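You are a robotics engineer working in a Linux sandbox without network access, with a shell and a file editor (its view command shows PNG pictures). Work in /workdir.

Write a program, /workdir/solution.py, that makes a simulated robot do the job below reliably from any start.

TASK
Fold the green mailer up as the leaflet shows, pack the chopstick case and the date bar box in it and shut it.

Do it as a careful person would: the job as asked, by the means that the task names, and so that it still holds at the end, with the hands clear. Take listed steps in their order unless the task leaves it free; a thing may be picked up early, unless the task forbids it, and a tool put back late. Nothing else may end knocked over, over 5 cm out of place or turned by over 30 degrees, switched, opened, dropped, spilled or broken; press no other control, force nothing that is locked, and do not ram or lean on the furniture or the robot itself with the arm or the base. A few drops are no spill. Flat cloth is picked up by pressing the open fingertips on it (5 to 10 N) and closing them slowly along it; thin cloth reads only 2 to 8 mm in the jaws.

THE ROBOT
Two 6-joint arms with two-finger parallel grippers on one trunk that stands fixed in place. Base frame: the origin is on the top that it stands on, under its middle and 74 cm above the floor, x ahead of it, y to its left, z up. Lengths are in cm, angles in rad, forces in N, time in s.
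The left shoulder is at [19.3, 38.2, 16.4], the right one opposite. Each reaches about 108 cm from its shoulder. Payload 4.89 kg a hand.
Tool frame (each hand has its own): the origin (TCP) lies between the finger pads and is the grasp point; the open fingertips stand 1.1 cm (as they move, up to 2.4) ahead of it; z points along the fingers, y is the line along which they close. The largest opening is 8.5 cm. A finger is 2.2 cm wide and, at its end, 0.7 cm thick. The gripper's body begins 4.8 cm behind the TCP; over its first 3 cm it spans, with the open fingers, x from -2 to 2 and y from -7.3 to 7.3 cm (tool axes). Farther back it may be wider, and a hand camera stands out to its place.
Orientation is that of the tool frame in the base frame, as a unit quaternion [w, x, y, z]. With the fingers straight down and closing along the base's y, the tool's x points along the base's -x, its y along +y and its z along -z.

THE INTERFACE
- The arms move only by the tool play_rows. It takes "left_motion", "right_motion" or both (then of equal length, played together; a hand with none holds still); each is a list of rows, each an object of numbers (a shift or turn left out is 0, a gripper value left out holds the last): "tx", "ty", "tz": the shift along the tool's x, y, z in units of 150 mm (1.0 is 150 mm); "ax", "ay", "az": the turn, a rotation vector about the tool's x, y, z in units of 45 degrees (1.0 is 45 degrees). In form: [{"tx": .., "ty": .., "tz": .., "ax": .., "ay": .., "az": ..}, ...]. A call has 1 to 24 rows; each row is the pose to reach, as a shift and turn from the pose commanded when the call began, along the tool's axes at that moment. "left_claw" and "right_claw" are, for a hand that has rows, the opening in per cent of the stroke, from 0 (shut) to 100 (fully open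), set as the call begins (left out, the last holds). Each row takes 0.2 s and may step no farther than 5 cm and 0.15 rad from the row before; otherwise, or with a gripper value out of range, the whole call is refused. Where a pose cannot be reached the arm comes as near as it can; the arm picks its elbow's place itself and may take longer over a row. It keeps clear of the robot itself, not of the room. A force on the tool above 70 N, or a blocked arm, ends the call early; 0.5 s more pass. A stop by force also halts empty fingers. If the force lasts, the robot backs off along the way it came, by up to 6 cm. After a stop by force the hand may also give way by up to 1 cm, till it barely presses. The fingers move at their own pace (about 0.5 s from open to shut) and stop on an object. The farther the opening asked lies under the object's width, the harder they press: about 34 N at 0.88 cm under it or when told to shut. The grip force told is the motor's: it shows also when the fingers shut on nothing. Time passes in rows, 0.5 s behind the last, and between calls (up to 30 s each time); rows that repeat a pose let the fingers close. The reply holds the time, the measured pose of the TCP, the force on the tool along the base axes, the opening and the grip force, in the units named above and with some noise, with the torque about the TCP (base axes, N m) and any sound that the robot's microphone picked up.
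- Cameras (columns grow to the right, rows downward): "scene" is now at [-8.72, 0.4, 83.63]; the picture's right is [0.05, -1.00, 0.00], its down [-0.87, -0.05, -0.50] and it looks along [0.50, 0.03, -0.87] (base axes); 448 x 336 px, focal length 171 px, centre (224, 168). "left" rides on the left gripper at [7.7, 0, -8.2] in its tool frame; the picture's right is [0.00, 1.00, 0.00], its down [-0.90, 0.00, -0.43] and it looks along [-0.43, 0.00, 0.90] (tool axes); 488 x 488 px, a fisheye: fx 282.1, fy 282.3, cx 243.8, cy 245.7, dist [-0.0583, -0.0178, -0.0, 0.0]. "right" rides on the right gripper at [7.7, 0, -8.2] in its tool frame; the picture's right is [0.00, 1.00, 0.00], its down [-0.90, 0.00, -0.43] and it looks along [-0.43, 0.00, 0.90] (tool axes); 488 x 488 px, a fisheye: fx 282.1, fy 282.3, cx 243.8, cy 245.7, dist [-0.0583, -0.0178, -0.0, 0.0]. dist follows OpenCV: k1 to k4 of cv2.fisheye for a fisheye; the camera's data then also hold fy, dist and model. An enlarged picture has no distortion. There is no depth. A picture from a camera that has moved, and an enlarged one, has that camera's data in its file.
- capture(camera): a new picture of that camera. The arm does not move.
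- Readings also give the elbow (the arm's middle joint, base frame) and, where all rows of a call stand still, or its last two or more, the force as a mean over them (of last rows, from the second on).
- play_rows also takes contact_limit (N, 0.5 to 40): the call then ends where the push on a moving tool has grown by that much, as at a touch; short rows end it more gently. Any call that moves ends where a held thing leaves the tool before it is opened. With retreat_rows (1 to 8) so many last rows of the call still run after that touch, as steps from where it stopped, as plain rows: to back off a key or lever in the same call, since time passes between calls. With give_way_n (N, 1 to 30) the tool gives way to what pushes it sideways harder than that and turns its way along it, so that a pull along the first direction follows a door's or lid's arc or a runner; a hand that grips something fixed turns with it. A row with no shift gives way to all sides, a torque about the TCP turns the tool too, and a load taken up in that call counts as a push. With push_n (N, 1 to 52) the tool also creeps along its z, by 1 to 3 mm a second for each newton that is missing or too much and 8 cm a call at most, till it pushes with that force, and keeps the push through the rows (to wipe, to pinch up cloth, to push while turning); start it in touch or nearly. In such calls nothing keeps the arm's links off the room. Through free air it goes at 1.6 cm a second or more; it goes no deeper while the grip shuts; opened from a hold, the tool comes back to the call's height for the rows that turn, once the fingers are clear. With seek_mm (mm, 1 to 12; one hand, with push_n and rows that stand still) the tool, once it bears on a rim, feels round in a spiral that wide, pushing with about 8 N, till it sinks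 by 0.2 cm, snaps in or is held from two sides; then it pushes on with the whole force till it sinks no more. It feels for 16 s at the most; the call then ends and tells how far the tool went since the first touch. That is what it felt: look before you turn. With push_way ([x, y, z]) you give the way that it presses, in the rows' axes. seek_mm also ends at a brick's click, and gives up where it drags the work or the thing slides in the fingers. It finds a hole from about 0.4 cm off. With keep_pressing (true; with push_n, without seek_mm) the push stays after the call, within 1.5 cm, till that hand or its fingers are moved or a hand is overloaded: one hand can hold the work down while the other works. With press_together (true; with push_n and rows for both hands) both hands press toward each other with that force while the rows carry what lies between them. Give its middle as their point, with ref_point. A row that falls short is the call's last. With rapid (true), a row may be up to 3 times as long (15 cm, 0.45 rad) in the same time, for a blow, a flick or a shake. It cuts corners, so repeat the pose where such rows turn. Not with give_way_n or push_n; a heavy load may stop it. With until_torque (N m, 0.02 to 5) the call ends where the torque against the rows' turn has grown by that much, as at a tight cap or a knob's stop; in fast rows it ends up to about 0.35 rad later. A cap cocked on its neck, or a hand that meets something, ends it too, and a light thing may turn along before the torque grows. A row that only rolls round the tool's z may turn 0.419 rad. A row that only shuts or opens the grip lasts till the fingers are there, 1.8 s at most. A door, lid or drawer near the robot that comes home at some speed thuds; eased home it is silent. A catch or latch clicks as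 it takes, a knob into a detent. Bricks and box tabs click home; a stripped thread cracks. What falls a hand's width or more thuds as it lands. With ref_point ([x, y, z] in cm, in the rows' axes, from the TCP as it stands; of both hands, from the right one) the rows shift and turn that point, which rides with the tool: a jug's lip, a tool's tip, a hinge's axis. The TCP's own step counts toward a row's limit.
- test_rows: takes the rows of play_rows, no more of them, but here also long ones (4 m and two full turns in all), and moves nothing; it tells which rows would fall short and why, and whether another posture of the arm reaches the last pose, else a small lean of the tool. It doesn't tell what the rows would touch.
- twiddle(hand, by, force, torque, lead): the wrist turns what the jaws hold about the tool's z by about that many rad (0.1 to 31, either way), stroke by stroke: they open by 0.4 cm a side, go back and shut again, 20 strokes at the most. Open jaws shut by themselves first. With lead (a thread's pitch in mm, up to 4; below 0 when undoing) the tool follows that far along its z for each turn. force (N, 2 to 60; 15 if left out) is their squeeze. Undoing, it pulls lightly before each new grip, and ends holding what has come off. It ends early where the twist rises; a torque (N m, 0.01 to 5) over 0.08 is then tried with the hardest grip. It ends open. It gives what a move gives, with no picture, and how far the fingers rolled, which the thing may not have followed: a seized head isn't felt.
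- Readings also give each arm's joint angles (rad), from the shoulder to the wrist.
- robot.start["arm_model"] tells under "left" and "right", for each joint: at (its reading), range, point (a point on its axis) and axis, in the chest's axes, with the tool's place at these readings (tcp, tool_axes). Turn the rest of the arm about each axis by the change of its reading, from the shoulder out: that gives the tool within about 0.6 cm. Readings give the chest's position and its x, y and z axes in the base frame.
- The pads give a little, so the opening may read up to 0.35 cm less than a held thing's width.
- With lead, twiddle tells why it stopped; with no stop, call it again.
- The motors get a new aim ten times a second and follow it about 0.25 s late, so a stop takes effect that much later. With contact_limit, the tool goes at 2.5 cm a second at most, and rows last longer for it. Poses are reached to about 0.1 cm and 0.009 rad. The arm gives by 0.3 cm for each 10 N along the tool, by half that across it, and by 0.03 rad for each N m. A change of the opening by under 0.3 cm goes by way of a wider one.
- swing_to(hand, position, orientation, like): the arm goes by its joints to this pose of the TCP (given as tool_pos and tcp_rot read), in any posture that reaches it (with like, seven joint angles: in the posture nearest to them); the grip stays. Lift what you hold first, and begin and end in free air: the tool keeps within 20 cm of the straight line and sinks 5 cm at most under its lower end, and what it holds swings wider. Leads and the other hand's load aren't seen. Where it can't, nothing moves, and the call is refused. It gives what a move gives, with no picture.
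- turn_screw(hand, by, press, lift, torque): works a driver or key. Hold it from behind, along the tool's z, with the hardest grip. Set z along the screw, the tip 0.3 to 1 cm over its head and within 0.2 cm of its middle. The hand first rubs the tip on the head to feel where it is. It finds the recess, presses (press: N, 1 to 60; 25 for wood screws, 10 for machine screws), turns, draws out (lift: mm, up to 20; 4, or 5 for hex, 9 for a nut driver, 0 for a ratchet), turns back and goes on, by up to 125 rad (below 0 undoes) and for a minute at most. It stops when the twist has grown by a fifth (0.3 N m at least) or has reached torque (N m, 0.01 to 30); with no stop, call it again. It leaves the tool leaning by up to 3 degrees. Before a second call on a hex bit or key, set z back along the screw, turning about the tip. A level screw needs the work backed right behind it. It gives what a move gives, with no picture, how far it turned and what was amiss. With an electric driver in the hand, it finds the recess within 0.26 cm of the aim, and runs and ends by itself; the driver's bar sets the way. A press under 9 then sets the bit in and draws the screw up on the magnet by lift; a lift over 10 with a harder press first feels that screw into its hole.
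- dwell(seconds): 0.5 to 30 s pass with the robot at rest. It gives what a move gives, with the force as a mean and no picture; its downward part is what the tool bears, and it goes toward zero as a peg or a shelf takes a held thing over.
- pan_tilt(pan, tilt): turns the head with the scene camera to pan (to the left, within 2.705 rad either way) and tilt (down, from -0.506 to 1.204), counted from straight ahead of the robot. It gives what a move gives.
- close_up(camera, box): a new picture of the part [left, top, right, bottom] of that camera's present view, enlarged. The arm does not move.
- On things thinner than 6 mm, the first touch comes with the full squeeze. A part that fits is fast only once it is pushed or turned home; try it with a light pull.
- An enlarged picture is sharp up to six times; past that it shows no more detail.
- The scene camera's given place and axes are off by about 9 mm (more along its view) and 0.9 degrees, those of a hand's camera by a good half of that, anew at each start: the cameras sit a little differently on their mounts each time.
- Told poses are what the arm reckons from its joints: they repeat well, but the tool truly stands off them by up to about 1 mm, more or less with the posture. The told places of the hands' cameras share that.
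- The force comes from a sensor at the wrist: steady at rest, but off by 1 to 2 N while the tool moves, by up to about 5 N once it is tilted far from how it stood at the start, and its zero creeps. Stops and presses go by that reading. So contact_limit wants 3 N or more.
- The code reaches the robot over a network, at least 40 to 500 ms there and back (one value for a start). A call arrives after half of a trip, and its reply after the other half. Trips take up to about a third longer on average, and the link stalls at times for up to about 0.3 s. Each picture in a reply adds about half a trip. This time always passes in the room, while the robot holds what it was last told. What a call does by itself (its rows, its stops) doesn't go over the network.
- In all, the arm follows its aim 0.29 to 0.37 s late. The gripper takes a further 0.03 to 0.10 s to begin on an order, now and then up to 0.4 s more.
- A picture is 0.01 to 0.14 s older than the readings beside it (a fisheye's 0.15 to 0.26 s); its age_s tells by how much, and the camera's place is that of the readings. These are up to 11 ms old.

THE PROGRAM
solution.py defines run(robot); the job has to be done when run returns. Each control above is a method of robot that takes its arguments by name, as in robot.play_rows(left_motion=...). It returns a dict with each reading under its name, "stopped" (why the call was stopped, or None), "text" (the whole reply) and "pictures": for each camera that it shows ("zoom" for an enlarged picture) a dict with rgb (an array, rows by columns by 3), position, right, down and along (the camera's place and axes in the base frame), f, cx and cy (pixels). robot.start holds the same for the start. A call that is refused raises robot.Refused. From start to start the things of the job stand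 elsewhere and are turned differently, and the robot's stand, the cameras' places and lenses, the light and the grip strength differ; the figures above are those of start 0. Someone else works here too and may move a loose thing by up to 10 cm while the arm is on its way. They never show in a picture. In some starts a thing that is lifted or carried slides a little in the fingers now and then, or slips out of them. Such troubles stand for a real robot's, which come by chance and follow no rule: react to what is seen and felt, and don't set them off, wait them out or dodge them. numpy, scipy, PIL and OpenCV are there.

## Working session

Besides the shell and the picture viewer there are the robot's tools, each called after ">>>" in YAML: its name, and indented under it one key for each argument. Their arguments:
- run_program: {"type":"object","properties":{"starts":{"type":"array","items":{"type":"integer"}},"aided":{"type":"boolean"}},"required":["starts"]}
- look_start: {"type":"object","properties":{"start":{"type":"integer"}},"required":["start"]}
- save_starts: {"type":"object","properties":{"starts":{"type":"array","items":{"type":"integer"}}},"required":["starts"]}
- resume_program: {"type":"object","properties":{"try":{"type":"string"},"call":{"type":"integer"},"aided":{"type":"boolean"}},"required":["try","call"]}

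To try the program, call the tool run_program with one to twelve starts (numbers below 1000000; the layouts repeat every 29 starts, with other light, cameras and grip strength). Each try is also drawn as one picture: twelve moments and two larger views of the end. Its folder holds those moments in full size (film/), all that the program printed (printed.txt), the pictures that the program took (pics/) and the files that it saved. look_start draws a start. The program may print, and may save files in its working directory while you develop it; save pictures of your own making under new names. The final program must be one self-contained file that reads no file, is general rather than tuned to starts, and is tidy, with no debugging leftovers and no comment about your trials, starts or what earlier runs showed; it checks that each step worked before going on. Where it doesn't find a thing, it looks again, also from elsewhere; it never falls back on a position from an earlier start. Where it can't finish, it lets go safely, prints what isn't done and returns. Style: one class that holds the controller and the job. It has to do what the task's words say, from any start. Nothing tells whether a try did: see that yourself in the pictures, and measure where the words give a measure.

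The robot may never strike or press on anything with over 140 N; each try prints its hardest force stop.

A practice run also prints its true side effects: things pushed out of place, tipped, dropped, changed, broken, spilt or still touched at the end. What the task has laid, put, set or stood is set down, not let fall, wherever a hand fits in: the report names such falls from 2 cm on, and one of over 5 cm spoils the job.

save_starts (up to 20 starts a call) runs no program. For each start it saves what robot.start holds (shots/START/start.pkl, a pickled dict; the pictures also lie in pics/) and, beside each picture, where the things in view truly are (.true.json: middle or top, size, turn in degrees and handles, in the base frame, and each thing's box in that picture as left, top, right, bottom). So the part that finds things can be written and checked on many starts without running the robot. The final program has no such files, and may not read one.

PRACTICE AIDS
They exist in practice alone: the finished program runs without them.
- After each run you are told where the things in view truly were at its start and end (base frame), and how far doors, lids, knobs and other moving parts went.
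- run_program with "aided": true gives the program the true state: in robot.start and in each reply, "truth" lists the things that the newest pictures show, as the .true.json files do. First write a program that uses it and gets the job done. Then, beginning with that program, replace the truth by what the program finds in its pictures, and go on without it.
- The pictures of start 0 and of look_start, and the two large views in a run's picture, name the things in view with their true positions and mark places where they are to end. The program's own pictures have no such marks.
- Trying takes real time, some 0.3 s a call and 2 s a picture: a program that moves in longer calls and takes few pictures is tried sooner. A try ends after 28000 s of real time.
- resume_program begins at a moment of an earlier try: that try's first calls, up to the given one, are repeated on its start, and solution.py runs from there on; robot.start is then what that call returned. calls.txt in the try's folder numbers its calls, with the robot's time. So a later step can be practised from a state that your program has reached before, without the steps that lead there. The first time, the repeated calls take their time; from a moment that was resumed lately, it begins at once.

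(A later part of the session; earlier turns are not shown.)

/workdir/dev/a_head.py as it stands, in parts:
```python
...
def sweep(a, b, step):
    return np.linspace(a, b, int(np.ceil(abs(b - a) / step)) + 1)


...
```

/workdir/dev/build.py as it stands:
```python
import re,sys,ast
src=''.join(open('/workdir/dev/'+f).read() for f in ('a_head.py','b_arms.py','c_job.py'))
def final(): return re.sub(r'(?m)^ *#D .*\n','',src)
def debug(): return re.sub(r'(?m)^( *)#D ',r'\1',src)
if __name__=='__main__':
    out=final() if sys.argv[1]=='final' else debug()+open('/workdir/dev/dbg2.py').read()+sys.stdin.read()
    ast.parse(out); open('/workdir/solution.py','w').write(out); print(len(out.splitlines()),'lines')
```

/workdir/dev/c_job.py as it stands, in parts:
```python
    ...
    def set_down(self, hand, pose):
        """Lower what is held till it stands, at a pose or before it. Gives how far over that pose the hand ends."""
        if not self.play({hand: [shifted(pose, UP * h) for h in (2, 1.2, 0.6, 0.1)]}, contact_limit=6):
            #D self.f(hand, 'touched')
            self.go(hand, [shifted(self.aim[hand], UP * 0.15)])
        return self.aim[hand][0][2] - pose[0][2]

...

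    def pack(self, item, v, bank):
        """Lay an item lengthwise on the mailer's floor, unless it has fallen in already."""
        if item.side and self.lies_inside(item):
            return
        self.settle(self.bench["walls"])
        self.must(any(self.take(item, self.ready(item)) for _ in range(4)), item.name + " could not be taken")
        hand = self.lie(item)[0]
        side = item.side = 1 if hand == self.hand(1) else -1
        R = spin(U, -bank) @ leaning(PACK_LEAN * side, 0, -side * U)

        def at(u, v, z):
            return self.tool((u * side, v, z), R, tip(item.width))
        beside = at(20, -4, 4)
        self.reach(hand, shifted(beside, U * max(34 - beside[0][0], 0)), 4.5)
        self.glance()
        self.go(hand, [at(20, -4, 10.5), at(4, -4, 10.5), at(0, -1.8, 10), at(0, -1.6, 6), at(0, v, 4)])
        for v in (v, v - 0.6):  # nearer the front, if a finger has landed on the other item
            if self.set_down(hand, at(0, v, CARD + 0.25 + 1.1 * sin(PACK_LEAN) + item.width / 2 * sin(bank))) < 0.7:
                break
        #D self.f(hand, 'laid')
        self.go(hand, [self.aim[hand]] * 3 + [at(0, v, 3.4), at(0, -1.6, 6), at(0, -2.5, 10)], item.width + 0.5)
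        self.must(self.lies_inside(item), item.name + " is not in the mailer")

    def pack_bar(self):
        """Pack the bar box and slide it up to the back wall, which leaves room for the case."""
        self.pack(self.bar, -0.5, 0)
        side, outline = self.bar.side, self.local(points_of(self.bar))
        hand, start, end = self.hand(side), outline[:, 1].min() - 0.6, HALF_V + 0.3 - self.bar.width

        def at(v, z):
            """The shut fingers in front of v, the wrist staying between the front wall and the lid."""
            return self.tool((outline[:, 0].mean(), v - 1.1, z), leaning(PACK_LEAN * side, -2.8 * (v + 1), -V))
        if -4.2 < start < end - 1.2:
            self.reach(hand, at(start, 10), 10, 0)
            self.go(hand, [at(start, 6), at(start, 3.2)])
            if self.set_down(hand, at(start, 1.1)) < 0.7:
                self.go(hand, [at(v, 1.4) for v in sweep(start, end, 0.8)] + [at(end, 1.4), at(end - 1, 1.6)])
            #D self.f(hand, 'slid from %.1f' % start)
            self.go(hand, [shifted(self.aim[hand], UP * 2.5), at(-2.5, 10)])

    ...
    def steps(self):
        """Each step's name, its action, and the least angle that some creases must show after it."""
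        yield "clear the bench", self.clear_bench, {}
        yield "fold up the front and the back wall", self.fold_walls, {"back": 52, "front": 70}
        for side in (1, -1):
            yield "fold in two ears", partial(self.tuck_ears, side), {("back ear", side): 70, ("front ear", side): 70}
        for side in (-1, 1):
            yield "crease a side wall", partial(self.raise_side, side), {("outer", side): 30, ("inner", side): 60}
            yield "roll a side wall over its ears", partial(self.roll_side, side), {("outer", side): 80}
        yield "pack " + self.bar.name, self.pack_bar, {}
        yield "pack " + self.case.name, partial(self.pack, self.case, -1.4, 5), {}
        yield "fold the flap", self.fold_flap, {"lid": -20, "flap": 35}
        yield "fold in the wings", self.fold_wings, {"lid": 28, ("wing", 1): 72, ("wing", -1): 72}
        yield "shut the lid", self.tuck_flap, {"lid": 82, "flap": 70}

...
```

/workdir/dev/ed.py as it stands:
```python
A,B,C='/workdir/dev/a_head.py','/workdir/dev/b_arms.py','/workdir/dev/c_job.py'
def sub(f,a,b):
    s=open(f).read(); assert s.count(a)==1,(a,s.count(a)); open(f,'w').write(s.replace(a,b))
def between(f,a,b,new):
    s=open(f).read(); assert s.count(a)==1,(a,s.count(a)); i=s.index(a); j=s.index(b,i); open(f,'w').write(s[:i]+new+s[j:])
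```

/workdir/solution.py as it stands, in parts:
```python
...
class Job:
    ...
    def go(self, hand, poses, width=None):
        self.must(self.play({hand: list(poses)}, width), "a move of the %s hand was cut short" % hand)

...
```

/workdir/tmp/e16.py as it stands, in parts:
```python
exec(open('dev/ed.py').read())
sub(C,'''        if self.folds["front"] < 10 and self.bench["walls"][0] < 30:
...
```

View /workdir/tmp/m.png

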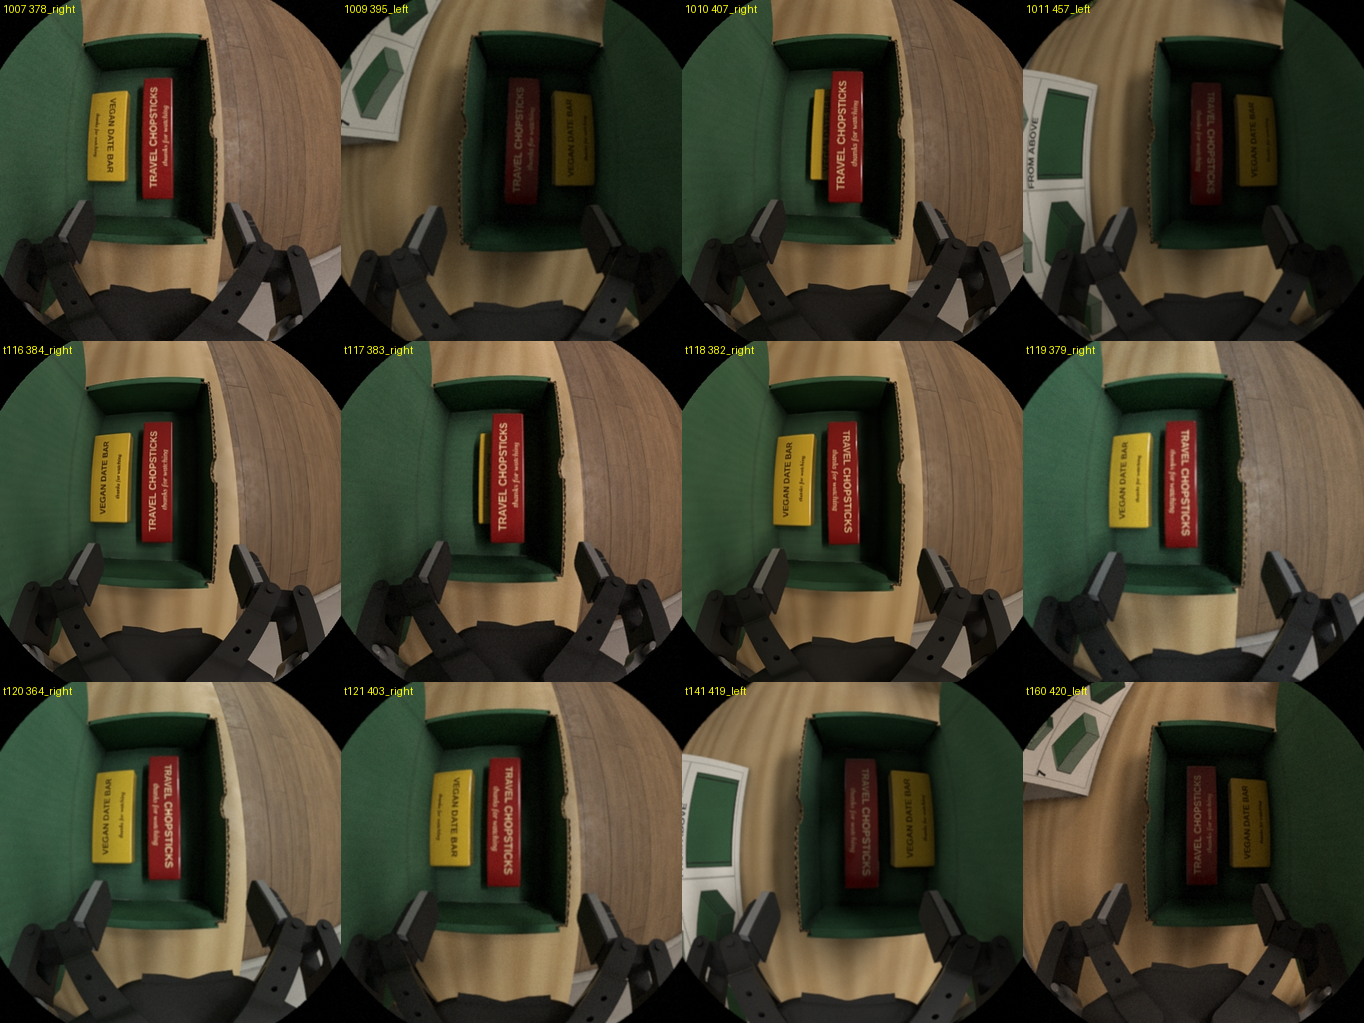

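```bash
cd /workdir && grep -nE "touched|laid|slid from" -B3 -A3 runs/052_start117/log.txt | cut -c1-260 | head -70; sed -n 340,400p solution.py
```

```text
58-ITEM15 t=537 yellow find 1.00 29.0 34.8 -0 err 0.02 -0.18 -0.0 [(25, 2), (49, 0), (0, 0)]
59-  plan yellow left [ 1. -0.] 25 0
60-ITEM16 t=542 yellow hover 0.88 29.1 35.0 -0 err 0.05 0.04 -0.3 [(21, 3)]
61:touched l [-0.  -0.5  1.8] F [ 0.  1. -0.] w 4.6
62:touched l [-0.  -1.1  1.6] F [1. 1. 1.] w 4.6
63:laid l [-0.  -1.1  1.8] F [ 1.  1. -1.] w 4.6
64-ITEM17 t=565 yellow inside 1.00 31.4 -0.3 88 err 0.28 0.17 -0.1 [(23, 0)]
65-LOOK18 t=575 30.1 -0.5 87.8 err [-0.17  0.04]-0.2 ag 0.99  [(106, 0), (84, 0), (69, 1)] front:88/85 back:88/ d [ 0.  -1.   1.3] 0
66--- 9 done t=575.1
67-ITEM19 t=580 red find 1.00 30.7 -46.7 153 err 0.12 -0.14 0.8 [(40, 0), (0, 0), (42, 0)]
68-  plan red right [ 0.89 -0.46] 25 0
69-ITEM20 t=586 red hover 1.00 30.7 -46.7 153 err 0.09 -0.07 0.6 [(31, 0)]
70:touched r [ 0.1 -1.4  3.2] F [0. 1. 0.] w 3.4
71:touched r [ 0.  -2.   3.2] F [0. 1. 2.] w 3.4
72:laid r [-0.1 -2.   3.3] F [ 0.  1. -0.] w 3.4
73-ITEM21 t=606 red inside 0.99 32.4 -1.0 88 err 0.42 -0.41 0.1 [(18, 10)]
74-LOOK22 t=616 30.1 -0.5 87.7 err [-0.18  0.04]-0.3 ag 0.99  [(104, 0), (84, 0), (71, 1)] front:89/85 back:88/87 c [-0.  -1.9  3.3] 0 d [ 0.  -1.   1.3] 0
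75--- 10 done t=615.9
    def take_reply(self, reply):
        self.reply = reply
        self.heard += str(reply.get("heard", ""))

    def note_load(self, hand, what, width):
        """Make sure that the shut jaws hold something this thick, and watch it from now on."""
        self.must(abs(self.opening(hand) - width) < min(0.5 * width + 0.05, 0.45), what + " is not in the jaws")
        self.held[hand] = what, self.opening(hand), self.aim[hand][0][2]

    def check_loads(self):
        for hand, (what, width, _) in list(self.held.items()):
            if self.opening(hand) < width - min(width / 2, 0.45):
                del self.held[hand]
                raise Trouble(what + " has slipped out of the jaws")

    def play(self, paths, width=None, **options):
        """Play paths (hand: poses) together. False if a stop or the arm's reach ended them."""
        todo = {}
        for hand, path in paths.items():
            todo[hand] = [row for a, b in zip([self.aim[hand], *path], path) for row in line(a, b, 4.95, 0.148)]
        count = max(map(len, todo.values()))
        todo = {hand: path + path[-1:] * (count - len(path)) for hand, path in todo.items()}
        claws = {} if width is None else {hand + "_claw": float(np.clip(100 * width / STROKE, 0, 100)) for hand in paths}
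        self.held = {hand: load for hand, load in self.held.items() if hand not in paths or (width or 0) < load[1]}
        while count:
            n = min(count, 20 if count > 24 else 24)
            while any(np.linalg.norm(rotvec(self.aim[h][1].T @ R)) > 2.9 for h in todo for _, R in todo[h][:n]):
                n -= 1
            motions = {hand + "_motion": self.rows(hand, path[:n]) for hand, path in todo.items()}
            self.take_reply(self.robot.play_rows(**motions, **claws, **options))
            stopped, meant = self.reply["stopped"], dict(self.aim)
            short = [hand for hand in todo if any(key.startswith(hand + " hand out of reach") for key in self.reply)]
            for hand in HANDS:
                if stopped or hand in short:
                    self.aim[hand] = self.pose(hand)
                elif hand in todo:
                    self.aim[hand] = todo[hand][n - 1]
            self.check_loads()
            if stopped and "left the tool" in stopped:
                rest = {hand: [pose] for hand, pose in meant.items()}
                for hand, path in todo.items():
                    done = np.argmin([np.linalg.norm(p - self.aim[hand][0]) for p, _ in path[:n]])
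                    rest[hand] = path[min(done + 1, count - 1):]
                return self.play(rest, **options)
            if stopped or short:
                return False
            todo, count, claws = {hand: path[n:] for hand, path in todo.items()}, count - n, {}
        return True

    def go(self, hand, poses, width=None):
        self.must(self.play({hand: list(poses)}, width), "a move of the %s hand was cut short" % hand)

    def go_both(self, paths, width=None):
        self.must(self.play(paths, width), "a move of both hands was cut short")

    def grip(self, hand, width):
        self.go(hand, [self.aim[hand]] * 3, width)

    def pinch(self, hand, what, width=CARD):
        self.grip(hand, 0)
        self.note_load(hand, what, width)
```

```bash
cd /workdir && head -5 runs/052_start117/calls.txt | cut -c1-300; grep -nE "contact_limit" runs/052_start117/calls.txt | tail -30 | cut -c1-300; sed -n 1,60p dev/a_head.py
```

```text
1 3.8 s play_rows
2 5.0 s pan_tilt
3 8.2 s play_rows
4 8.3 s capture
5 8.7 s capture
"""Fold the green mailer, pack the chopstick case and the date bar box in it, and shut it.

Lengths are in cm. The mailer's own frame has u along its length, v toward its lid and z up from the table;
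a side is +1 or -1 along u. That frame may be flipped along u, which mirrors the whole job and swaps the hands.
Creases are named by the panel that they carry, and their angles are in degrees.
"""
from functools import partial
from types import SimpleNamespace

import cv2
import numpy as np
from scipy.ndimage import map_coordinates
from scipy.optimize import least_squares
from scipy.spatial.transform import Rotation

HANDS = ("left", "right")
U, V, UP = np.eye(3)
DOWN = -UP
PLACE = ("x", "y", "yaw")

STROKE = 8.5
SHUT_TIP = (0.0, 0.0, 2.4)
GIVE = 0.035  # cm that the arm yields for each newton
CLEAR_OF_FOOT = 34.0  # a hand in transit keeps so far from its arm's foot
ELBOW_BACK = -21.0  # the elbows stay ahead of this, clear of the wall behind
SIDE_ROOM = 60.0  # and the wrists within this to either side
ROLL_RANGE = 2.92

CARD = 0.3
HALF_U, HALF_V, WALL, LID = 10.33, 6.4, 6.7, 12.5
LOOKOUTS = (((40, 35, 24), (-0.5, 0.12, -0.87)),  # where the left hand looks for the items from, and its fingers' way
            ((38, 22, 24), (-0.5, 0, -0.87)),
            ((40, 38, 26), (-0.4, 0.45, -0.8)))
PACK_LEAN = 25

Trouble = RuntimeError


# ---- geometry

def unit(v):
    v = np.asarray(v, float)
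    return v / np.linalg.norm(v)


def spin(axis, degrees):
    return cv2.Rodrigues(unit(axis) * np.radians(degrees))[0]


def rotvec(R):
    return Rotation.from_matrix(R).as_rotvec()


def sin(degrees):
    return np.sin(np.radians(degrees))


def cos(degrees):
    return np.cos(np.radians(degrees))
```

```bash
cd /workdir && grep -n "#D" dev/b_arms.py dev/c_job.py | cut -c1-220 | head -60; cat tmp/full.txt; cat dev/mk.sh; ls dev tmp | head -150
```

```text
dev/b_arms.py:129:            #D self.note(stopped, short)
dev/b_arms.py:261:        #D self.got(reply)
dev/b_arms.py:275:        #D self.got(reply)
dev/b_arms.py:322:        #D self.counts = [(int(a), int(b)) for a, b in counts]
dev/b_arms.py:342:        #D self.glanced(agreed, moved)
dev/b_arms.py:367:        #D self.looked(views, believed, creases, agreed, lost)
dev/c_job.py:16:            #D self.looked(views, self.folds, (), agreed, False)
dev/c_job.py:42:            #D self.found(item, views, 'find %.2f' % agreed)
dev/c_job.py:83:                    #D print('  plan', item.colour, hand, way[:2], lean, shift)
dev/c_job.py:102:                #D print('  shove', item.colour, shift[:2], behind[:2])
dev/c_job.py:117:        #D self.found(item, [view], 'hover %.2f' % agreed)
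dev/c_job.py:130:            #D self.f(hand, 'touched')
dev/c_job.py:174:        #D self.found(item, [view], 'inside %.2f' % shown)
dev/c_job.py:197:        #D self.f(hand, 'laid')
dev/c_job.py:215:            #D self.f(hand, 'slid from %.1f' % start)
dev/c_job.py:252:        #D self.f(hand, 'pried off %.2f twist %.0f' % (off, twist))
dev/c_job.py:294:        #D print('squeeze gap %.1f' % gap, idle, squeeze())
dev/c_job.py:469:        #D self.f(self.hand(side), 'steady')
dev/c_job.py:523:        #D self.f(hand, 'ear up')
dev/c_job.py:536:        #D self.f(hand, 'shut')
dev/c_job.py:546:                #D self.f(hand, 'pushed %.1f %s' % (z, self.heard))
dev/c_job.py:548:        #D self.f(hand, 'NOCLICK %.1f %s' % (z, self.heard)); self.tell()
dev/c_job.py:641:            #D self.f('left', 'creased'); self.f('right'); self.tell()
dev/c_job.py:648:        #D self.f('left', 'wings in'); self.f('right'); self.tell()
dev/c_job.py:652:        #D self.f('left', 'lid down'); self.f('right'); self.tell()
dev/c_job.py:679:            #D self.f(hand, 'flap'); self.tell()
dev/c_job.py:690:        #D self.f(hand, 'press')
dev/c_job.py:697:        #D self.f(hand, 'square'); self.f(backer); self.tell()
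dev/c_job.py:736:                #D self.troubled(trouble)
dev/c_job.py:751:            #D self.troubled(trouble)
def main(b,robot): b.work()
cd /workdir; python3 dev/build.py debug; date +%T
dev:
a_head.py
b_arms.py
brief.sh
build.py
c_job.py
col.py
core.py
dbg.py
dbg2.py
dry.py
ear.py
ed.py
eyes.py
last.sh
lib0.py
mk.sh
show.py
steps.py
vis.py

tmp:
b_arms_047.py
c1.py
c2.py
c_job_047.py
cal.pkl
d1.py
d2.py
d3.py
d4.py
d5.py
d6.py
d7.py
d8.py
d9.py
dB.py
dF.py
dW.py
dall.sh
e1.py
e10.py
e11.py
e12.py
e13.py
e14.py
e15.py
e16.py
e2.py
e3.py
e4.py
e5.py
e6.py
e7.py
e8.py
e9.py
f1.py
final_051.py
full.txt
g.png
inside.py
inside2.py
items.txt
l1.py
l2.py
leaf.png
leafmove.py
m.png
m1.png
mont.py
o1.txt
o2.txt
p1.py
p2.py
p3.py
p4.py
pB.txt
pL.txt
reachD.pkl
roll1.txt
s1.py
s2.py
s3.py
s4.py
sh1.py
sh2.py
v1.py
v2.py
v3.py
w1.py
x.txt
```

```bash
cd /workdir && python3 - <<'E'
exec(open('dev/ed.py').read())
sub(C,'''    def pack(self, item, v, bank):
        """Lay an item lengthwise on the mailer's floor, unless it has fallen in already."""''','''    def pack(self, item, places, bank):
        """Lay an item lengthwise on the mailer's floor, at the first free one of some places along v, unless it has fallen in already."""''')
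sub(C,'''at(0, -1.6, 6), at(0, v, 4)])
        for v in (v, v - 0.6):  # nearer the front, if a finger has landed on the other item
''','''at(0, -1.6, 6), at(0, places[0], 4)])
        for v in places:
''')
sub(C,'self.pack(self.bar, -0.5, 0)','self.pack(self.bar, [-0.5], 0)')
sub(C,'partial(self.pack, self.case, -1.4, 5)','partial(self.pack, self.case, [-1.4, -2.0], 5)')
sub(C,'''            if self.set_down(hand, at(start, 1.1)) < 0.7:
                self.go(hand, [at(v, 1.4) for v in sweep(start, end, 0.8)] + [at(end, 1.4), at(end - 1, 1.6)])''','''            if self.set_down(hand, at(start, 1.1)) < 1.0:
                self.go(hand, [at(v, 1.4) for v in sweep(start + 0.4, end, 0.8)] + [at(end, 1.4), at(end - 1, 1.6)])''')
E
grep -n "def sweep" -A4 dev/a_head.py; grep -n "def within_reach" -A14 dev/c_job.py; python3 dev/build.py final; awk 'length>140{print FILENAME": "FNR": "length}' solution.py
```

```text
66:def sweep(a, b, step):
67-    return np.linspace(a, b, int(np.ceil(abs(b - a) / step)) + 1)
68-
69-
70-def axes(z, x):
1340 lines
solution.py: 701: 141
```

```bash
cd /workdir && sed -n 60,340p solution.py
```

```text
def wrap(degrees, period=360):
    return (degrees + period / 2) % period - period / 2


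def sweep(a, b, step):
    return np.linspace(a, b, int(np.ceil(abs(b - a) / step)) + 1)


def axes(z, x):
    """Tool axes with the fingers along z and the camera's side as near to x as can be."""
    z = unit(z)
    x = unit(np.asarray(x, float) - z * np.dot(x, z))
    return np.column_stack([x, np.cross(z, x), z])


def leaning(u, v, camera):
    """Tool axes with the wrist leaning by these degrees toward u and v."""
    return axes([-sin(u) / cos(u), -sin(v) / cos(v), -1], camera)


def tip(width):
    """The point between the fingertips at this opening, in the tool's frame."""
    return np.array([0, 0, 1.1 + 0.94 * (np.sqrt(5.706 ** 2 - (width / 2 - 0.51) ** 2) - 4.3)])


def shifted(pose, by):
    return pose[0] + by, pose[1]


def line(a, b, step=4.8, turn=0.14, long_way=False):
    """Poses from a (left out) to b; the tool may roll the long way round its own z."""
    tilt = np.cross(a[1][:, 2], b[1][:, 2])
    size = np.arctan2(np.linalg.norm(tilt), a[1][:, 2] @ b[1][:, 2])
    tilt = tilt / (np.linalg.norm(tilt) + 1e-12) * size
    rest = (cv2.Rodrigues(tilt)[0] @ a[1]).T @ b[1]
    roll = np.arctan2(rest[1, 0], rest[0, 0])
    if long_way:
        roll -= 2 * np.pi * np.sign(roll)
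    n = int(max(1, np.ceil(max(np.linalg.norm(b[0] - a[0]) / step, np.hypot(size, roll) / turn) - 1e-6)))
    return [(a[0] + (b[0] - a[0]) * t, cv2.Rodrigues(tilt * t)[0] @ a[1] @ cv2.Rodrigues(UP * roll * t)[0])
            for t in np.arange(1, n + 1) / n]


# ---- the things: hinged plates of one colour

def mirrored(half):
    return half + [(-u, v) for u, v in half[::-1]]


def make_thing(name, colour, thickness, panels, **more):
    """panels: name -> (parent, a point of its crease, the crease's axis, its outline when flat), parents first."""
    rims = {}
    for key, (_, _, _, outline) in panels.items():
        corners = np.array(outline, float)
        rims[key] = np.vstack([np.linspace(a, b, int(np.linalg.norm(b - a) / 0.8) + 2)[:-1]
                               for a, b in zip(corners, np.roll(corners, -1, 0))])
    state = {**dict.fromkeys([*PLACE, "z", *panels], 0.0), "flip": 1.0}
    return SimpleNamespace(name=name, colour=colour, thickness=thickness, panels=panels, rims=rims, state=state, **more)


def make_item(name, colour, length, width, height):
    body = None, (0, 0), U, mirrored([(length / 2, -width / 2), (length / 2, width / 2)])
    return make_thing(name, colour, height, {"body": body}, length=length, width=width, side=0)


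def make_mailer():
    panels = {
        "base": (None, (0, 0), U, mirrored([(10.33, -6.4), (10.33, 6.4)])),
        "front": ("base", (0, -6.4), -U, mirrored([(0.01, -12.1), (0.8, -12.45), (1.1, -13.1), (10, -13.1), (10, -6.4)])),
        "back": ("base", (0, 6.4), U, mirrored([(10, 6.4), (10, 13.1)])),
        "lid": ("back", (0, 13.1), U, mirrored([(9.2, 13.1), (9.2, 25.6)])),
        "flap": ("lid", (0, 25.6), U, mirrored([(8.7, 25.6), (8.7, 29.8), (8.1, 31.1), (6.7, 31.7)]))}
    ear = [(10, 6.75), (15.95, 6.75), (15.95, 11.4), (13.5, 12.7), (10, 12.95)]
    wing = [(9.2, 13.35), (11.2, 14.25), (12.6, 15.45), (13.9, 17.1), (14.9, 18.8), (14.9, 23), (9.2, 25)]
    for side in (1, -1):
        for name, parent, outline in (
                ("front ear", "front", [(u, -v) for u, v in ear]),
                ("back ear", "back", ear),
                ("wing", "lid", wing),
                ("outer", "base", [(10.33, -6.55), (17.03, -6.55), (17.03, 6.55), (10.33, 6.55)]),
                ("top", ("outer", side), [(17.03, -6.1), (17.72, -6.1), (17.72, 6.1), (17.03, 6.1)]),
                ("inner", ("top", side), [(17.72, -6.1), (24.27, -5.85), (24.27, 5.85), (17.72, 6.1)])):
            panels[name, side] = parent, (outline[0][0] * side, 0), -V * side, [(u * side, v) for u, v in outline]
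    return make_thing("the mailer", "green", CARD, panels)


def frame_of(state):
    return spin(UP, state["yaw"]) * [state["flip"], 1, 1]


def plates(thing, state, marks=None):
    """Each plate's rim (or other marks on it), on its lower and on its upper face, in the base frame."""
    frames, faces = {None: (frame_of(state), np.array([state["x"], state["y"], state["z"]]))}, []
    for name, (parent, crease, axis, _) in thing.panels.items():
        (R, t), turn = frames[parent], spin(axis, state[name])
        crease = np.array([*crease, thing.thickness / 2])
        R, t = frames[name] = R @ turn, t + R @ (crease - turn @ crease)
        lower = (marks or thing.rims)[name] @ R[:, :2].T + t
        faces.append(np.array([lower, lower + R[:, 2] * thing.thickness]))
    return faces


def points_of(thing):
    return np.hstack(plates(thing, thing.state))[1]


# ---- pictures

def project(view, points, mounts):
    """Pixels of points; mounts tells how far each camera is shifted and turned from its told place."""
    fix = np.array([mounts[view["camera"], k] for k in range(6)])
    seen = (points - view["position"]) @ np.array([view["right"], view["down"], view["along"]]).T
    x, y, z = np.moveaxis((seen - fix[:3]) @ cv2.Rodrigues(np.radians(fix[3:]))[0], -1, 0)
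    if view.get("model") == "fisheye":
        radius = np.hypot(x, y) + 1e-9
        angle = np.minimum(np.arctan2(radius, z), 1.4)
        scale = angle * np.polyval([*view["dist"][::-1], 1], angle ** 2) / radius
    else:
        scale = 1 / np.maximum(z, 1.0)
    return np.stack([view["f"] * x * scale + view["cx"], view.get("fy", view["f"]) * y * scale + view["cy"]], -1) - 0.5


def shades(view, colour):
    """How much each pixel has of a thing's colour, and of the ground behind that thing, from 0 to 1."""
    if "shades" not in view:
        r, g, b = np.moveaxis(cv2.GaussianBlur(np.float32(view["rgb"]), (0, 0), 0.7), -1, 0)
        cool, warm = (g - r) / (g + r + 12), (g - b) / (g + b + 12)
        light = np.percentile(g, 85)
        view["shades"] = {name: np.float32(np.clip(value, 0, 1)) for name, value in (
            ("green", (cool + 0.01) / 0.11 * (warm > 0.01) * (g > 0.05 * light)),
            ("red", (-cool - 0.17) / 0.14 * (warm < 0.3)),
            ("yellow", (warm - 0.24) / 0.11 * (cool > -0.22) * (cool < 0.03)),
            ("wood", (cool < -0.025) & (cool > -0.2) & (warm > 0.04) & (warm < 0.3) & (g > 0.3 * light)))}
    own, wood, green = (view["shades"][name] for name in (colour, "wood", "green"))
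    return own, wood if colour == "green" else np.maximum(wood, green)


def pick(image, pixels):
    return map_coordinates(image, [pixels[..., 1], pixels[..., 0]], order=1)


def silhouette(view, outlines, fine=1):
    """The mask of plates whose rims lie at these pixels, so many times finer than the picture."""
    mask = np.zeros(np.array(view["rgb"].shape[:2]) * fine, np.uint8)
    for pixels in outlines:
        lower, upper = np.int32((np.clip(pixels, -3000, 3000) * fine + (fine - 1) / 2) * 16)
        for polygon in (lower, upper, *np.stack([lower, upper, np.roll(upper, 1, 0), np.roll(lower, 1, 0)], 1)):
            cv2.fillPoly(mask, [polygon], 1, shift=4)
    return mask


def outline_marks(view, faces, mounts):
    """The rim points that lie on the thing's outline in a picture: their numbers, pixels and outward ways."""
    outlines = [project(view, face, mounts) for face in faces]
    mask, normals = silhouette(view, outlines, 3), []
    for pixels in outlines:
        ahead = np.roll(pixels, -1, 1) - pixels
        ahead /= np.linalg.norm(ahead, axis=2, keepdims=True) + 1e-9
        straight = (ahead * np.roll(ahead, 1, 1)).sum(2, keepdims=True) > 0.95
        normals.append(ahead[..., ::-1] * [1, -1] * straight)
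    spots, normals = np.hstack(outlines).reshape(-1, 2), np.hstack(normals).reshape(-1, 2)
    free = [np.all([pick(mask, 3 * (spots + way * d * normals) + 1) == 0 for d in (0.9, 2.5, 4)], 0) for way in (1, -1)]
    inside = np.all((spots > 4) & (spots < np.array(view["rgb"].shape[1::-1]) - 5), 1)
    which = np.flatnonzero((free[0] != free[1]) & inside)
    return which, spots[which], (normals * np.where(free[0], 1, -1)[:, None])[which]


def find_edges(view, colour, spots, normals, reach):
    """Along each normal: whether the colour gives way to the ground, where, and whether the picture denies it."""
    steps = np.arange(-reach - 3, reach + 4)
    own, ground = (pick(image, spots[:, None] + steps[:, None] * normals[:, None]) for image in shades(view, colour))
    drop = np.minimum(own[:, 1:-5] - own[:, 5:-1], np.maximum(ground[:, 5:-1], ground[:, 6:]))
    drop *= (own[:, 2:-4] >= 0.5) & (own[:, 3:-3] < 0.5)
    best = np.argmax(np.minimum(drop, 0.6) - 0.2 * abs(steps[3:-3]) / reach, 1)
    rows = np.arange(len(spots))
    inner, outer = own[rows, best + 2], own[rows, best + 3]
    offsets = steps[best + 2] + (inner - 0.5) / np.maximum(inner - outer, 1e-3)
    found = drop[rows, best] > 0.5
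    denied = ~found & ((own.min(1) > 0.5) | (ground.min(1) > 0.5))
    return found, spots + offsets[:, None] * normals, denied


class Job:
    def __init__(self, robot):
        self.robot = robot
        self.reply = robot.start
        self.model = robot.start["arm_model"]
        self.chest = np.array(robot.start["chest position"], float)
        self.aim = {hand: self.pose(hand) for hand in HANDS}
        self.held = {}  # hand: what is in its jaws, their opening, and the height that it was taken at
        self.heard = ""
        self.mounts = {(camera, k): 0.0 for camera in ("scene", *HANDS) for k in range(6)}
        self.head = robot.start["pictures"]["scene"]
        self.mailer = make_mailer()
        self.folds = self.mailer.state
        self.bar = make_item("the date bar box", "yellow", 10.5, 4.6, 2.0)
        self.case = make_item("the chopstick case", "red", 14.0, 3.4, 1.9)
        self.far_edge = None
        self.bench = {}  # where the mailer lies for each stage of the work

    @staticmethod
    def must(done, what):
        if not done:
            raise Trouble(what)

    # ---- the arms

    def pose(self, hand):
        w, x, y, z = self.reply[hand + "_tcp_rot"]
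        return np.array(self.reply[hand + "_tool_pos"], float), Rotation.from_quat([x, y, z, w]).as_matrix()

    def opening(self, hand):
        return self.reply[hand + "_gripper_width"]

    def foot(self, hand):
        return np.array([*(self.chest + self.model[hand]["point"][0])[:2], 0.0])

    def forward(self, hand, joints):
        """The TCP's pose, and each joint's point and axis, at these joint angles."""
        arm = self.model[hand]
        R, t, points, ways = np.eye(3), self.chest, [], []
        for angle, at, point, axis in zip(joints, arm["at"], np.array(arm["point"]), np.array(arm["axis"])):
            points.append(R @ point + t)
            ways.append(R @ axis)
            turn = cv2.Rodrigues(axis * (angle - at))[0]
            R, t = R @ turn, t + R @ (point - turn @ point)
        return R @ arm["tcp"] + t, R @ np.array(arm["tool_axes"]).T, np.array(points), np.array(ways)

    def follow(self, hand, poses, joints=None):
        """The joint angles at each of these poses in turn."""
        joints = np.array(self.reply[hand + "_joint angles"] if joints is None else joints, float)
        track = []
        for goal, turned in poses:
            for _ in range(12):
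                p, R, points, ways = self.forward(hand, joints)
                miss = np.r_[goal - p, 30 * rotvec(turned @ R.T)]
                if np.linalg.norm(miss) < 0.05:
                    break
                J = np.hstack([np.cross(ways, p - points), 30 * ways]).T
                joints = joints + np.clip(J.T @ np.linalg.solve(J @ J.T + 0.3 * np.eye(6), miss), -0.4, 0.4)
            track.append(joints)
        return track

    def route(self, hand, stops, step=4.8):
        """Poses from the hand's aim through these stops, rolling the way that the wrist's range allows."""
        path, last, joints = [], self.aim[hand], None
        for stop in stops:
            options = []
            for long_way in (False, True):
                leg = line(last, stop, step, long_way=long_way)
                options.append((leg, self.follow(hand, leg, joints)[-1]))
                if abs(options[0][1][6]) < ROLL_RANGE + 0.05:
                    break
            leg, joints = min(options, key=lambda option: abs(option[1][6]))
            path, last = path + leg, stop
        return path

    def over(self, hand, stops, height):
        """Poses that go up to a height, round the arm's own foot, down to the first stop and on through the rest."""
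        ends = [(np.r_[p[:2], max(p[2], height)], R) for p, R in (self.aim[hand], stops[0])]
        rise = line(self.aim[hand], ends[0])
        across, foot = self.route(hand, ends)[len(rise):], self.foot(hand)
        radii = [np.linalg.norm((p - foot)[:2]) for p, _ in ends]
        for k, (p, R) in enumerate(across):
            out = (p - foot) * [1, 1, 0]
            least = min(np.interp(k + 1, [0, len(across)], radii), CLEAR_OF_FOOT)
            across[k] = p + unit(out) * max(least - np.linalg.norm(out), 0), R
        path = (rise if ends[0][0][2] > self.aim[hand][0][2] else []) + across
        for stop in stops:
            if np.linalg.norm(stop[0] - path[-1][0]) > 1e-6 or not np.allclose(stop[1], path[-1][1]):
                path += line(path[-1], stop)
        return path

    def rows(self, hand, poses):
        p0, R0 = self.aim[hand]
        keys = ("tx", "ty", "tz", "ax", "ay", "az")
        return [dict(zip(keys, map(float, np.r_[R0.T @ (p - p0) / 15, rotvec(R0.T @ R) / (np.pi / 4)]))) for p, R in poses]

    def take_reply(self, reply):
```

```bash
cd /workdir && sed -n 400,715p solution.py
```

```text
        self.note_load(hand, what, width)

    def reach(self, hand, pose, height=14.0, width=None, loose=False):
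        """Go to a pose by way of a height, and make up for what the arm then stands off its aim.

        If the mailer lies loose, see from that height that it is still in its place.
        """
        if loose:
            self.go(hand, self.over(hand, [shifted(pose, UP * max(height - pose[0][2], 0))], height), width)
            self.glance()
        near = shifted(pose, UP * np.clip(min(height, 10.5) - pose[0][2], 0, None))
        self.go(hand, self.over(hand, [near], height) + line(near, pose, 1.3), width)
        p, R = self.pose(hand)
        self.must(np.linalg.norm(p - pose[0]) < 0.8, "the %s hand has met something" % hand)
        if np.linalg.norm(p - pose[0]) > 0.12 or np.linalg.norm(rotvec(R.T @ pose[1])) > 0.012:
            self.aim[hand] = p, R
            self.go(hand, [pose])

    def let_go(self, hand, width=2.5, way=9.0):
        """Ease off, open the jaws and draw the fingers straight back."""
        pose = self.pose(hand)
        self.go(hand, [pose])
        self.go(hand, [shifted(pose, -pose[1][:, 2] * d) for d in (0, 0, 0.5, 1.5, 4, way)], width)

    def clear(self):
        """After a mishap: lower what is held, let go of it, and take both hands up and away."""
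        loads, self.held = self.held, {}
        for hand, (_, _, height) in loads.items():
            p, R = self.pose(hand)
            self.play({hand: [(np.r_[p[:2], min(p[2], height)], R)]}, contact_limit=5)
        for hand in HANDS:
            pose = self.pose(hand)
            self.play({hand: [pose]})
            back = [shifted(pose, -pose[1][:, 2] * d * (pose[0][2] < 23)) for d in (0, 0, 1, 4, 7)]
            away = np.maximum(back[-1][0] + (5, 3 * np.sign(self.foot(hand)[1]), 0), (30, -np.inf, 26))
            self.play({hand: back + [(away, pose[1])]}, self.opening(hand) + 1.5)
        for hand in HANDS:
            self.play({hand: self.over(hand, [self.station(hand, (38, 22, 28), DOWN, V)], 28)}, 0)

    def wait(self, seconds):
        self.take_reply(self.robot.dwell(seconds=seconds))

    def within_reach(self, hand, path):
        """Whether the arm can follow these poses, clear of itself, the mailer and the wall behind."""
        card = points_of(self.mailer)
        card = card[card[:, 2] > 1.0]
        for (p, R), joints in zip(path, self.follow(hand, path)):
            links = self.forward(hand, joints)[2]
            if links[3, 0] < ELBOW_BACK or abs(links[:, 1]).max() > max(SIDE_ROOM, abs(p[1]) + 10) or abs(joints[6]) > ROLL_RANGE + 0.08:
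                return False
            for centre, radius in (((0, 0, -1), 4.5), ((0, 0, -7), 7.5), ((7, 0, -9), 4.5), ((0, 0, -15), 6), ((0, 0, -24), 8)):
                if np.any(np.linalg.norm(card - p - R @ centre, axis=1) < radius):
                    return False
        picks = np.unique(np.linspace(0, len(path) - 1, 24).round().astype(int))
        text = self.robot.test_rows(**{hand + "_motion": self.rows(hand, [path[k] for k in picks])})["text"]
        return "fall short" not in text

    # ---- the mailer's frame

    @property
    def frame(self):
        return frame_of(self.folds)

    def at(self, point):
        return np.array([self.folds["x"], self.folds["y"], 0.0]) + self.frame @ np.asarray(point, float)

    def local(self, points):
        return (points - self.at((0, 0, 0))) @ self.frame

    def tool(self, point, R, part=SHUT_TIP):
        """The TCP's pose that puts this part of the tool on a point, all in the mailer's frame."""
        R = self.frame @ R
        return self.at(point) - R @ np.asarray(part, float), R * [1, self.folds["flip"], 1]

    def push(self, hand):
        return self.frame.T @ self.reply[hand + "_contact_force"]

    def hand(self, side):
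        """The hand that works on this side of the mailer when it is on the bench."""
        return HANDS[int(side * self.folds["flip"] < 0)]

    @staticmethod
    def station(hand, point, fingers, camera):
        """A pose of the left hand in the base frame, or its mirror image for the right hand."""
        mirror = np.array([1, 1 if hand == "left" else -1, 1.0])
        return point * mirror, axes(fingers * mirror, camera * mirror)

    def spread(self, point, fingers, camera):
        self.go_both({hand: self.over(hand, [self.station(hand, point, fingers, camera)], point[2]) for hand in HANDS}, 0)

    def park(self, *sides):
        """Take hands to where they are out of the way and their cameras see the mailer."""
        for hand in map(self.hand, sides):
            if hand in self.held:
                self.let_go(hand, 3.5)
            pose = shifted(self.station(hand, (self.bench["walls"][0] + 8, 18, 19), DOWN, V), V * np.clip(self.folds["y"], -12, 12))
            if np.linalg.norm(pose[0] - self.aim[hand][0]) > 1.5:
                self.go(hand, self.over(hand, [pose], 14), 0)

    # ---- seeing

    def snap(self, camera):
        reply = self.robot.capture(camera=camera)
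        return self.as_view(reply["pictures"][camera], camera)

    @staticmethod
    def as_view(picture, camera):
        return {**picture, "position": np.array(picture["position"], float), "camera": camera}

    def zoom(self, thing, margin=7):
        """An enlarged picture of a thing from the head."""
        points = np.vstack([points_of(thing) + [margin * a, margin * b, 0] for a in (1, -1) for b in (1, -1)])
        pixels = project(self.head, points, self.mounts)
        size = np.array(self.head["rgb"].shape[1::-1])
        box = np.r_[np.clip(pixels.min(0), 0, size - 40), np.clip(pixels.max(0), 40, size)]
        reply = self.robot.close_up(camera="scene", box=[int(value) for value in box])
        return self.as_view(reply["pictures"]["zoom"], "scene")

    def search(self, thing, views, xs, ys, yaws):
        """Put a thing where it best covers its colour; how much of it the pictures show there, added up."""
        marks = {name: 0.8 * rim + 0.2 * rim.mean(0) for name, rim in thing.rims.items()}
        body = np.hstack(plates(thing, {**thing.state, **dict.fromkeys(PLACE, 0)}, marks))[1]
        body = body[::max(len(body) // 130, 1)]
        places = np.stack(np.meshgrid(xs, ys, [0.0]), -1).reshape(-1, 1, 3)
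        evidence, best = [np.subtract(*shades(view, thing.colour)) for view in views], -np.inf
        for yaw in yaws:
            points = places + body @ spin(UP, yaw).T
            scores = sum(pick(image, project(view, points, self.mounts)).mean(1).clip(0) for image, view in zip(evidence, views))
            if scores.max() > best:
                best = scores.max()
                thing.state.update(zip(PLACE, (*places[scores.argmax(), 0, :2], yaw)))
        return best

    def fit(self, thing, views, doubt, reaches=(12, 6, 3), which_picture=min):
        """Fit a thing's outline to pictures; doubt gives each free figure's spread.

        Gives the share of the visible outline that agrees, in the worst picture or in the best.
        """
        state = {**thing.state, **self.mounts}
        prior, spread = np.array([state[key] for key in doubt]), np.array(list(doubt.values()), float)
        guess = np.zeros(len(doubt))

        def figures(z):
            return {**state, **dict(zip(doubt, prior + z * spread))}

        def misses(z):
            now = figures(z)
            points = np.hstack(plates(thing, now)).reshape(-1, 3)
            off = np.concatenate([((project(view, points[which], now) - spots) * normals).sum(1)
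                                  for view, which, spots, normals in seen])
            return np.r_[np.sign(off) * np.sqrt(np.log1p((4 * off / reach) ** 2)), z]
        for reach in reaches:
            now, seen, counts = figures(guess), [], []
            for view in views:
                which, spots, normals = outline_marks(view, plates(thing, now), now)
                found, spots, denied = find_edges(view, thing.colour, spots, normals, reach)
                seen.append((view, which[found], spots[found], normals[found]))
                counts.append((found.sum(), denied.sum()))
            guess = least_squares(misses, guess, max_nfev=8).x
        now = figures(guess)
        for known in (thing.state, self.mounts):
            known.update({key: now[key] for key in known})
        return which_picture([found / (found + denied) for found, denied in counts if found + denied > 14], default=0.0)

    def measure(self, views, crease, angles):
        """Keep the angle believed of a crease unless another one explains the pictures clearly better."""
        def cover(angle):
            faces, area = plates(self.mailer, {**self.folds, crease: angle}), 0.0
            for view in views:
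                mask = silhouette(view, [project(view, face, self.mounts) for face in faces])
                pixel = np.linalg.norm(self.at((0, 0, 4)) - view["position"]) / view["f"]
                area += (mask * np.subtract(*shades(view, "green"))).sum() * pixel ** 2
            return area
        believed = self.folds[crease]
        self.folds[crease] = max([believed, *angles], key=lambda angle: cover(angle) - 0.06 * abs(angle - believed))

    def glance(self):
        """Make sure that the mailer lies where it is believed to."""
        believed = dict(self.folds)
        agreed = self.fit(self.mailer, [self.zoom(self.mailer, 12)], {"x": 1.0, "y": 1.0, "yaw": 3.0}, (8, 4))
        moved = np.hypot(self.folds["x"] - believed["x"], self.folds["y"] - believed["y"])
        self.folds.update(believed)
        self.must(agreed > 0.6 and moved < 1.5, "the mailer has moved")

    def look(self, *creases, hands=HANDS):
        """Find the mailer again, and the angles of these creases. Gives how far it lay from where it was believed."""
        before, believed = points_of(self.mailer), dict(self.folds)
        views = [self.zoom(self.mailer, 12), *map(self.snap, hands)]
        doubt = {"x": 1.0, "y": 1.0, "yaw": 3.0, **{name: 4.0 for name in self.mailer.panels if self.folds[name] > 5}}
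        results = []
        for lost in (False, True):
            if lost:
                self.folds.update(believed)
                self.search(self.mailer, views, believed["x"] + sweep(-13, 13, 1), believed["y"] + sweep(-13, 13, 1),
                            believed["yaw"] + sweep(-48, 48, 4))
            self.fit(self.mailer, views, doubt, (12, 6))
            for crease in creases:
                self.measure(views, crease, range(0, 131, 10))
            agreed = self.fit(self.mailer, views, {**doubt, **dict.fromkeys(creases, 8.0)}, (8, 4, 3))
            results.append((agreed, dict(self.folds)))
            if agreed > 0.8:
                break
        agreed, folds = max(results, key=lambda result: result[0])
        self.folds.update(believed)
        self.folds.update({key: folds[key] for key in (*PLACE, *creases)})
        self.must(agreed > 0.45, "the mailer is not as it should be")
        base = len(self.mailer.rims["base"])
        return np.linalg.norm(points_of(self.mailer) - before, axis=1)[:base].max()

    def survey(self):
        """Find the flat blank, and by it how the three cameras sit on their mounts."""
        self.spread((42, 30, 26), DOWN, V)
        self.take_reply(self.robot.pan_tilt(pan=0.0, tilt=1.15))
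        for _ in range(3):
            self.mounts, views = dict.fromkeys(self.mounts, 0.0), []
            for point, camera in (((29, 13, 22), U), ((32, 13, 22), -U), ((30, 12, 22), V)):
                self.spread(point, DOWN, camera)
                views += map(self.snap, HANDS)
            self.head = self.snap("scene")
            self.search(self.mailer, [self.head], sweep(2, 44, 2), sweep(-40, 40, 2), range(-90, 270, 6))
            views.append(self.zoom(self.mailer, 4))
            self.fit(self.mailer, views[-1:], {"x": 3, "y": 3, "yaw": 6})
            doubt = {"x": 3, "y": 3, "yaw": 4, **{key: 0.8 if key[0] == "scene" else 0.4 for key in self.mounts}}
            agreed = self.fit(self.mailer, views, doubt, (28, 14, 8, 4, 3))
            if agreed > 0.75:
                return self.choose_benches()
        raise Trouble("the flat mailer was not found")

    def choose_benches(self):
        """Places ahead of the mast where both arms reach all round the mailer, its lid toward the robot."""
        stages = "walls", "back", "flap up", "flap down", "wings", "lid", "last"
        self.far_edge = points_of(self.mailer)[:, 0].max()  # the table is free up to here
        if sin(self.folds["yaw"]) > 0:
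            xs = np.clip(self.far_edge - np.array([9, 0.5, 4.5, 4.5, 4.5, 8.5, 8.5]),
                         [30, 38.5, 32, 32, 32, 30.5, 30.5], [34, 42.5, 36, 36, 36, 36, 36])
            ys = np.zeros(len(stages))
        else:  # the lid points away, and the leaflet stands beyond it, so the hands have less room ahead
            self.folds["flip"] = np.sign(self.folds["y"])
            xs, ys = (29.3, 36.8, 23.5, 17.5, 31, 15.5, 28.5), np.array([0, 0, 7, 7, 0, 0, 0]) * self.folds["flip"]
        self.bench = {stage: (x, y, 90.0) for stage, x, y in zip(stages, xs, ys)}

    def find(self, item):
        """Look for an item from over each arm's foot, and then from elsewhere."""
        for point, fingers in LOOKOUTS:
            self.spread(point, fingers, -U)
            views = [self.snap(camera) for camera in ("scene", *HANDS)]
            item.state["z"] = 0.0
            self.search(item, views, sweep(-8, 52, 1.2), sweep(-74, 74, 1.2), range(0, 180, 12))
            agreed = self.fit(item, views, {"x": 2, "y": 2, "yaw": 10}, (8, 4, 3), max)
            if agreed > 0.65:
                return
        raise Trouble(item.name + " was not found")

    # ---- taking and laying the items

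    def lie(self, item):
        """The hand on an item's side, the item's middle, and its ways lengthwise and across, both away from the arm's foot."""
        hand, centre = HANDS[int(item.state["y"] < 0)], np.array([item.state["x"], item.state["y"], 0.0])
        outward = unit(centre - self.foot(hand))
        along, across = spin(UP, item.state["yaw"]).T[:2]
        return hand, centre, along * np.sign(along @ (outward + 0.5 * U)), across * np.sign(across @ outward)

    def room(self, item, centre, along):
        """How far an item that lay there would be from the other things."""
        others = np.vstack([points_of(thing) for thing in (self.mailer, self.bar, self.case) if thing is not item]) - centre
        return np.maximum(abs(others @ along) - item.length / 2, abs(others @ np.cross(UP, along)) - item.width / 2).min()

    def grasp(self, item, way, lean, shift):
        """The TCP's pose that takes an item by its sides, the wrist leaning toward one end."""
        _, centre, along, _ = self.lie(item)
        along = along * np.sign(along @ way)
        back = along * sin(lean) + UP * cos(lean)
        point = centre + along * shift * (item.length / 2 - 3.2) + UP * (0.3 + 1.1 * sin(lean))
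        return point + back * tip(item.width)[2], axes(-back, -along)

    @staticmethod
    def approach(pose):
        """Stops that lead down to a pose from the open room ahead of the mast and the arms' feet."""
        return [shifted(pose, UP * 5 + U * max(28 - pose[0][0], 0)), shifted(pose, UP * 3.4), pose]

    def plan(self, item):
        """The gentlest way to take an item that the arm can reach, as (way, lean, shift), or None."""
        hand, centre, along, _ = self.lie(item)
        self.grip(hand, item.width + 2.4)
        for lean, shift in ((PACK_LEAN, 0), (25, 1), (12, 1), (40, 1), (50, 1)):
            for way in (along, -along):
                pose = self.grasp(item, way, lean, shift)
                nearer = shifted(pose, 0.8 * unit(self.foot(hand) - centre))
                if way[0] * sin(lean) > -0.22 and self.within_reach(hand, self.over(hand, self.approach(pose), 14) + [nearer]):
                    return way, lean, shift
        return None

    def shove(self, item):
        """Push an item along, or rake it outward, where it lies too near the arm's foot to be taken."""
        hand, centre, along, across = self.lie(item)
        R = axes(DOWN - 0.84 * across - 0.36 * along * np.sign(along[0]), -across)
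        options = [(across * 10, across * (item.width / 2 + 2.5) - along * end * (item.length / 2 - 2.2)) for end in (0, 1, -1)]
        options += [(along * d, along * np.sign(d) * (item.length / 2 + 1.9) + 0.4 * across) for d in (14, 11, 8, -8, -11, -14)]

        def merit(option):
            end = centre + option[0]
            return 10 * min(self.room(item, end, along), 0.5) + end[0] + np.linalg.norm(end - self.foot(hand)) - 5 * max(abs(end[1]) - 50, 0)
        self.grip(hand, 0)
        for shift, behind in sorted(options, key=merit, reverse=True):
            start = centre - behind + UP * 1.3 - R @ SHUT_TIP, R
            lead, push = self.over(hand, self.approach(start)[:2], 14), line(start, shifted(start, shift + unit(shift)), 1.2)
            if shift[0] > -4 and self.within_reach(hand, lead + [start] + push):
                self.go(hand, lead)
                if self.play({hand: [start]}, contact_limit=6):
                    self.play({hand: push}, contact_limit=15)
                self.go(hand, self.approach(shifted(self.aim[hand], -0.8 * unit(shift)))[::-1])
                return
        raise Trouble(item.name + " is out of reach")

    def take(self, item, style):
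        """Take an item after a last look from close by. False if it no longer lies where it was found."""
```

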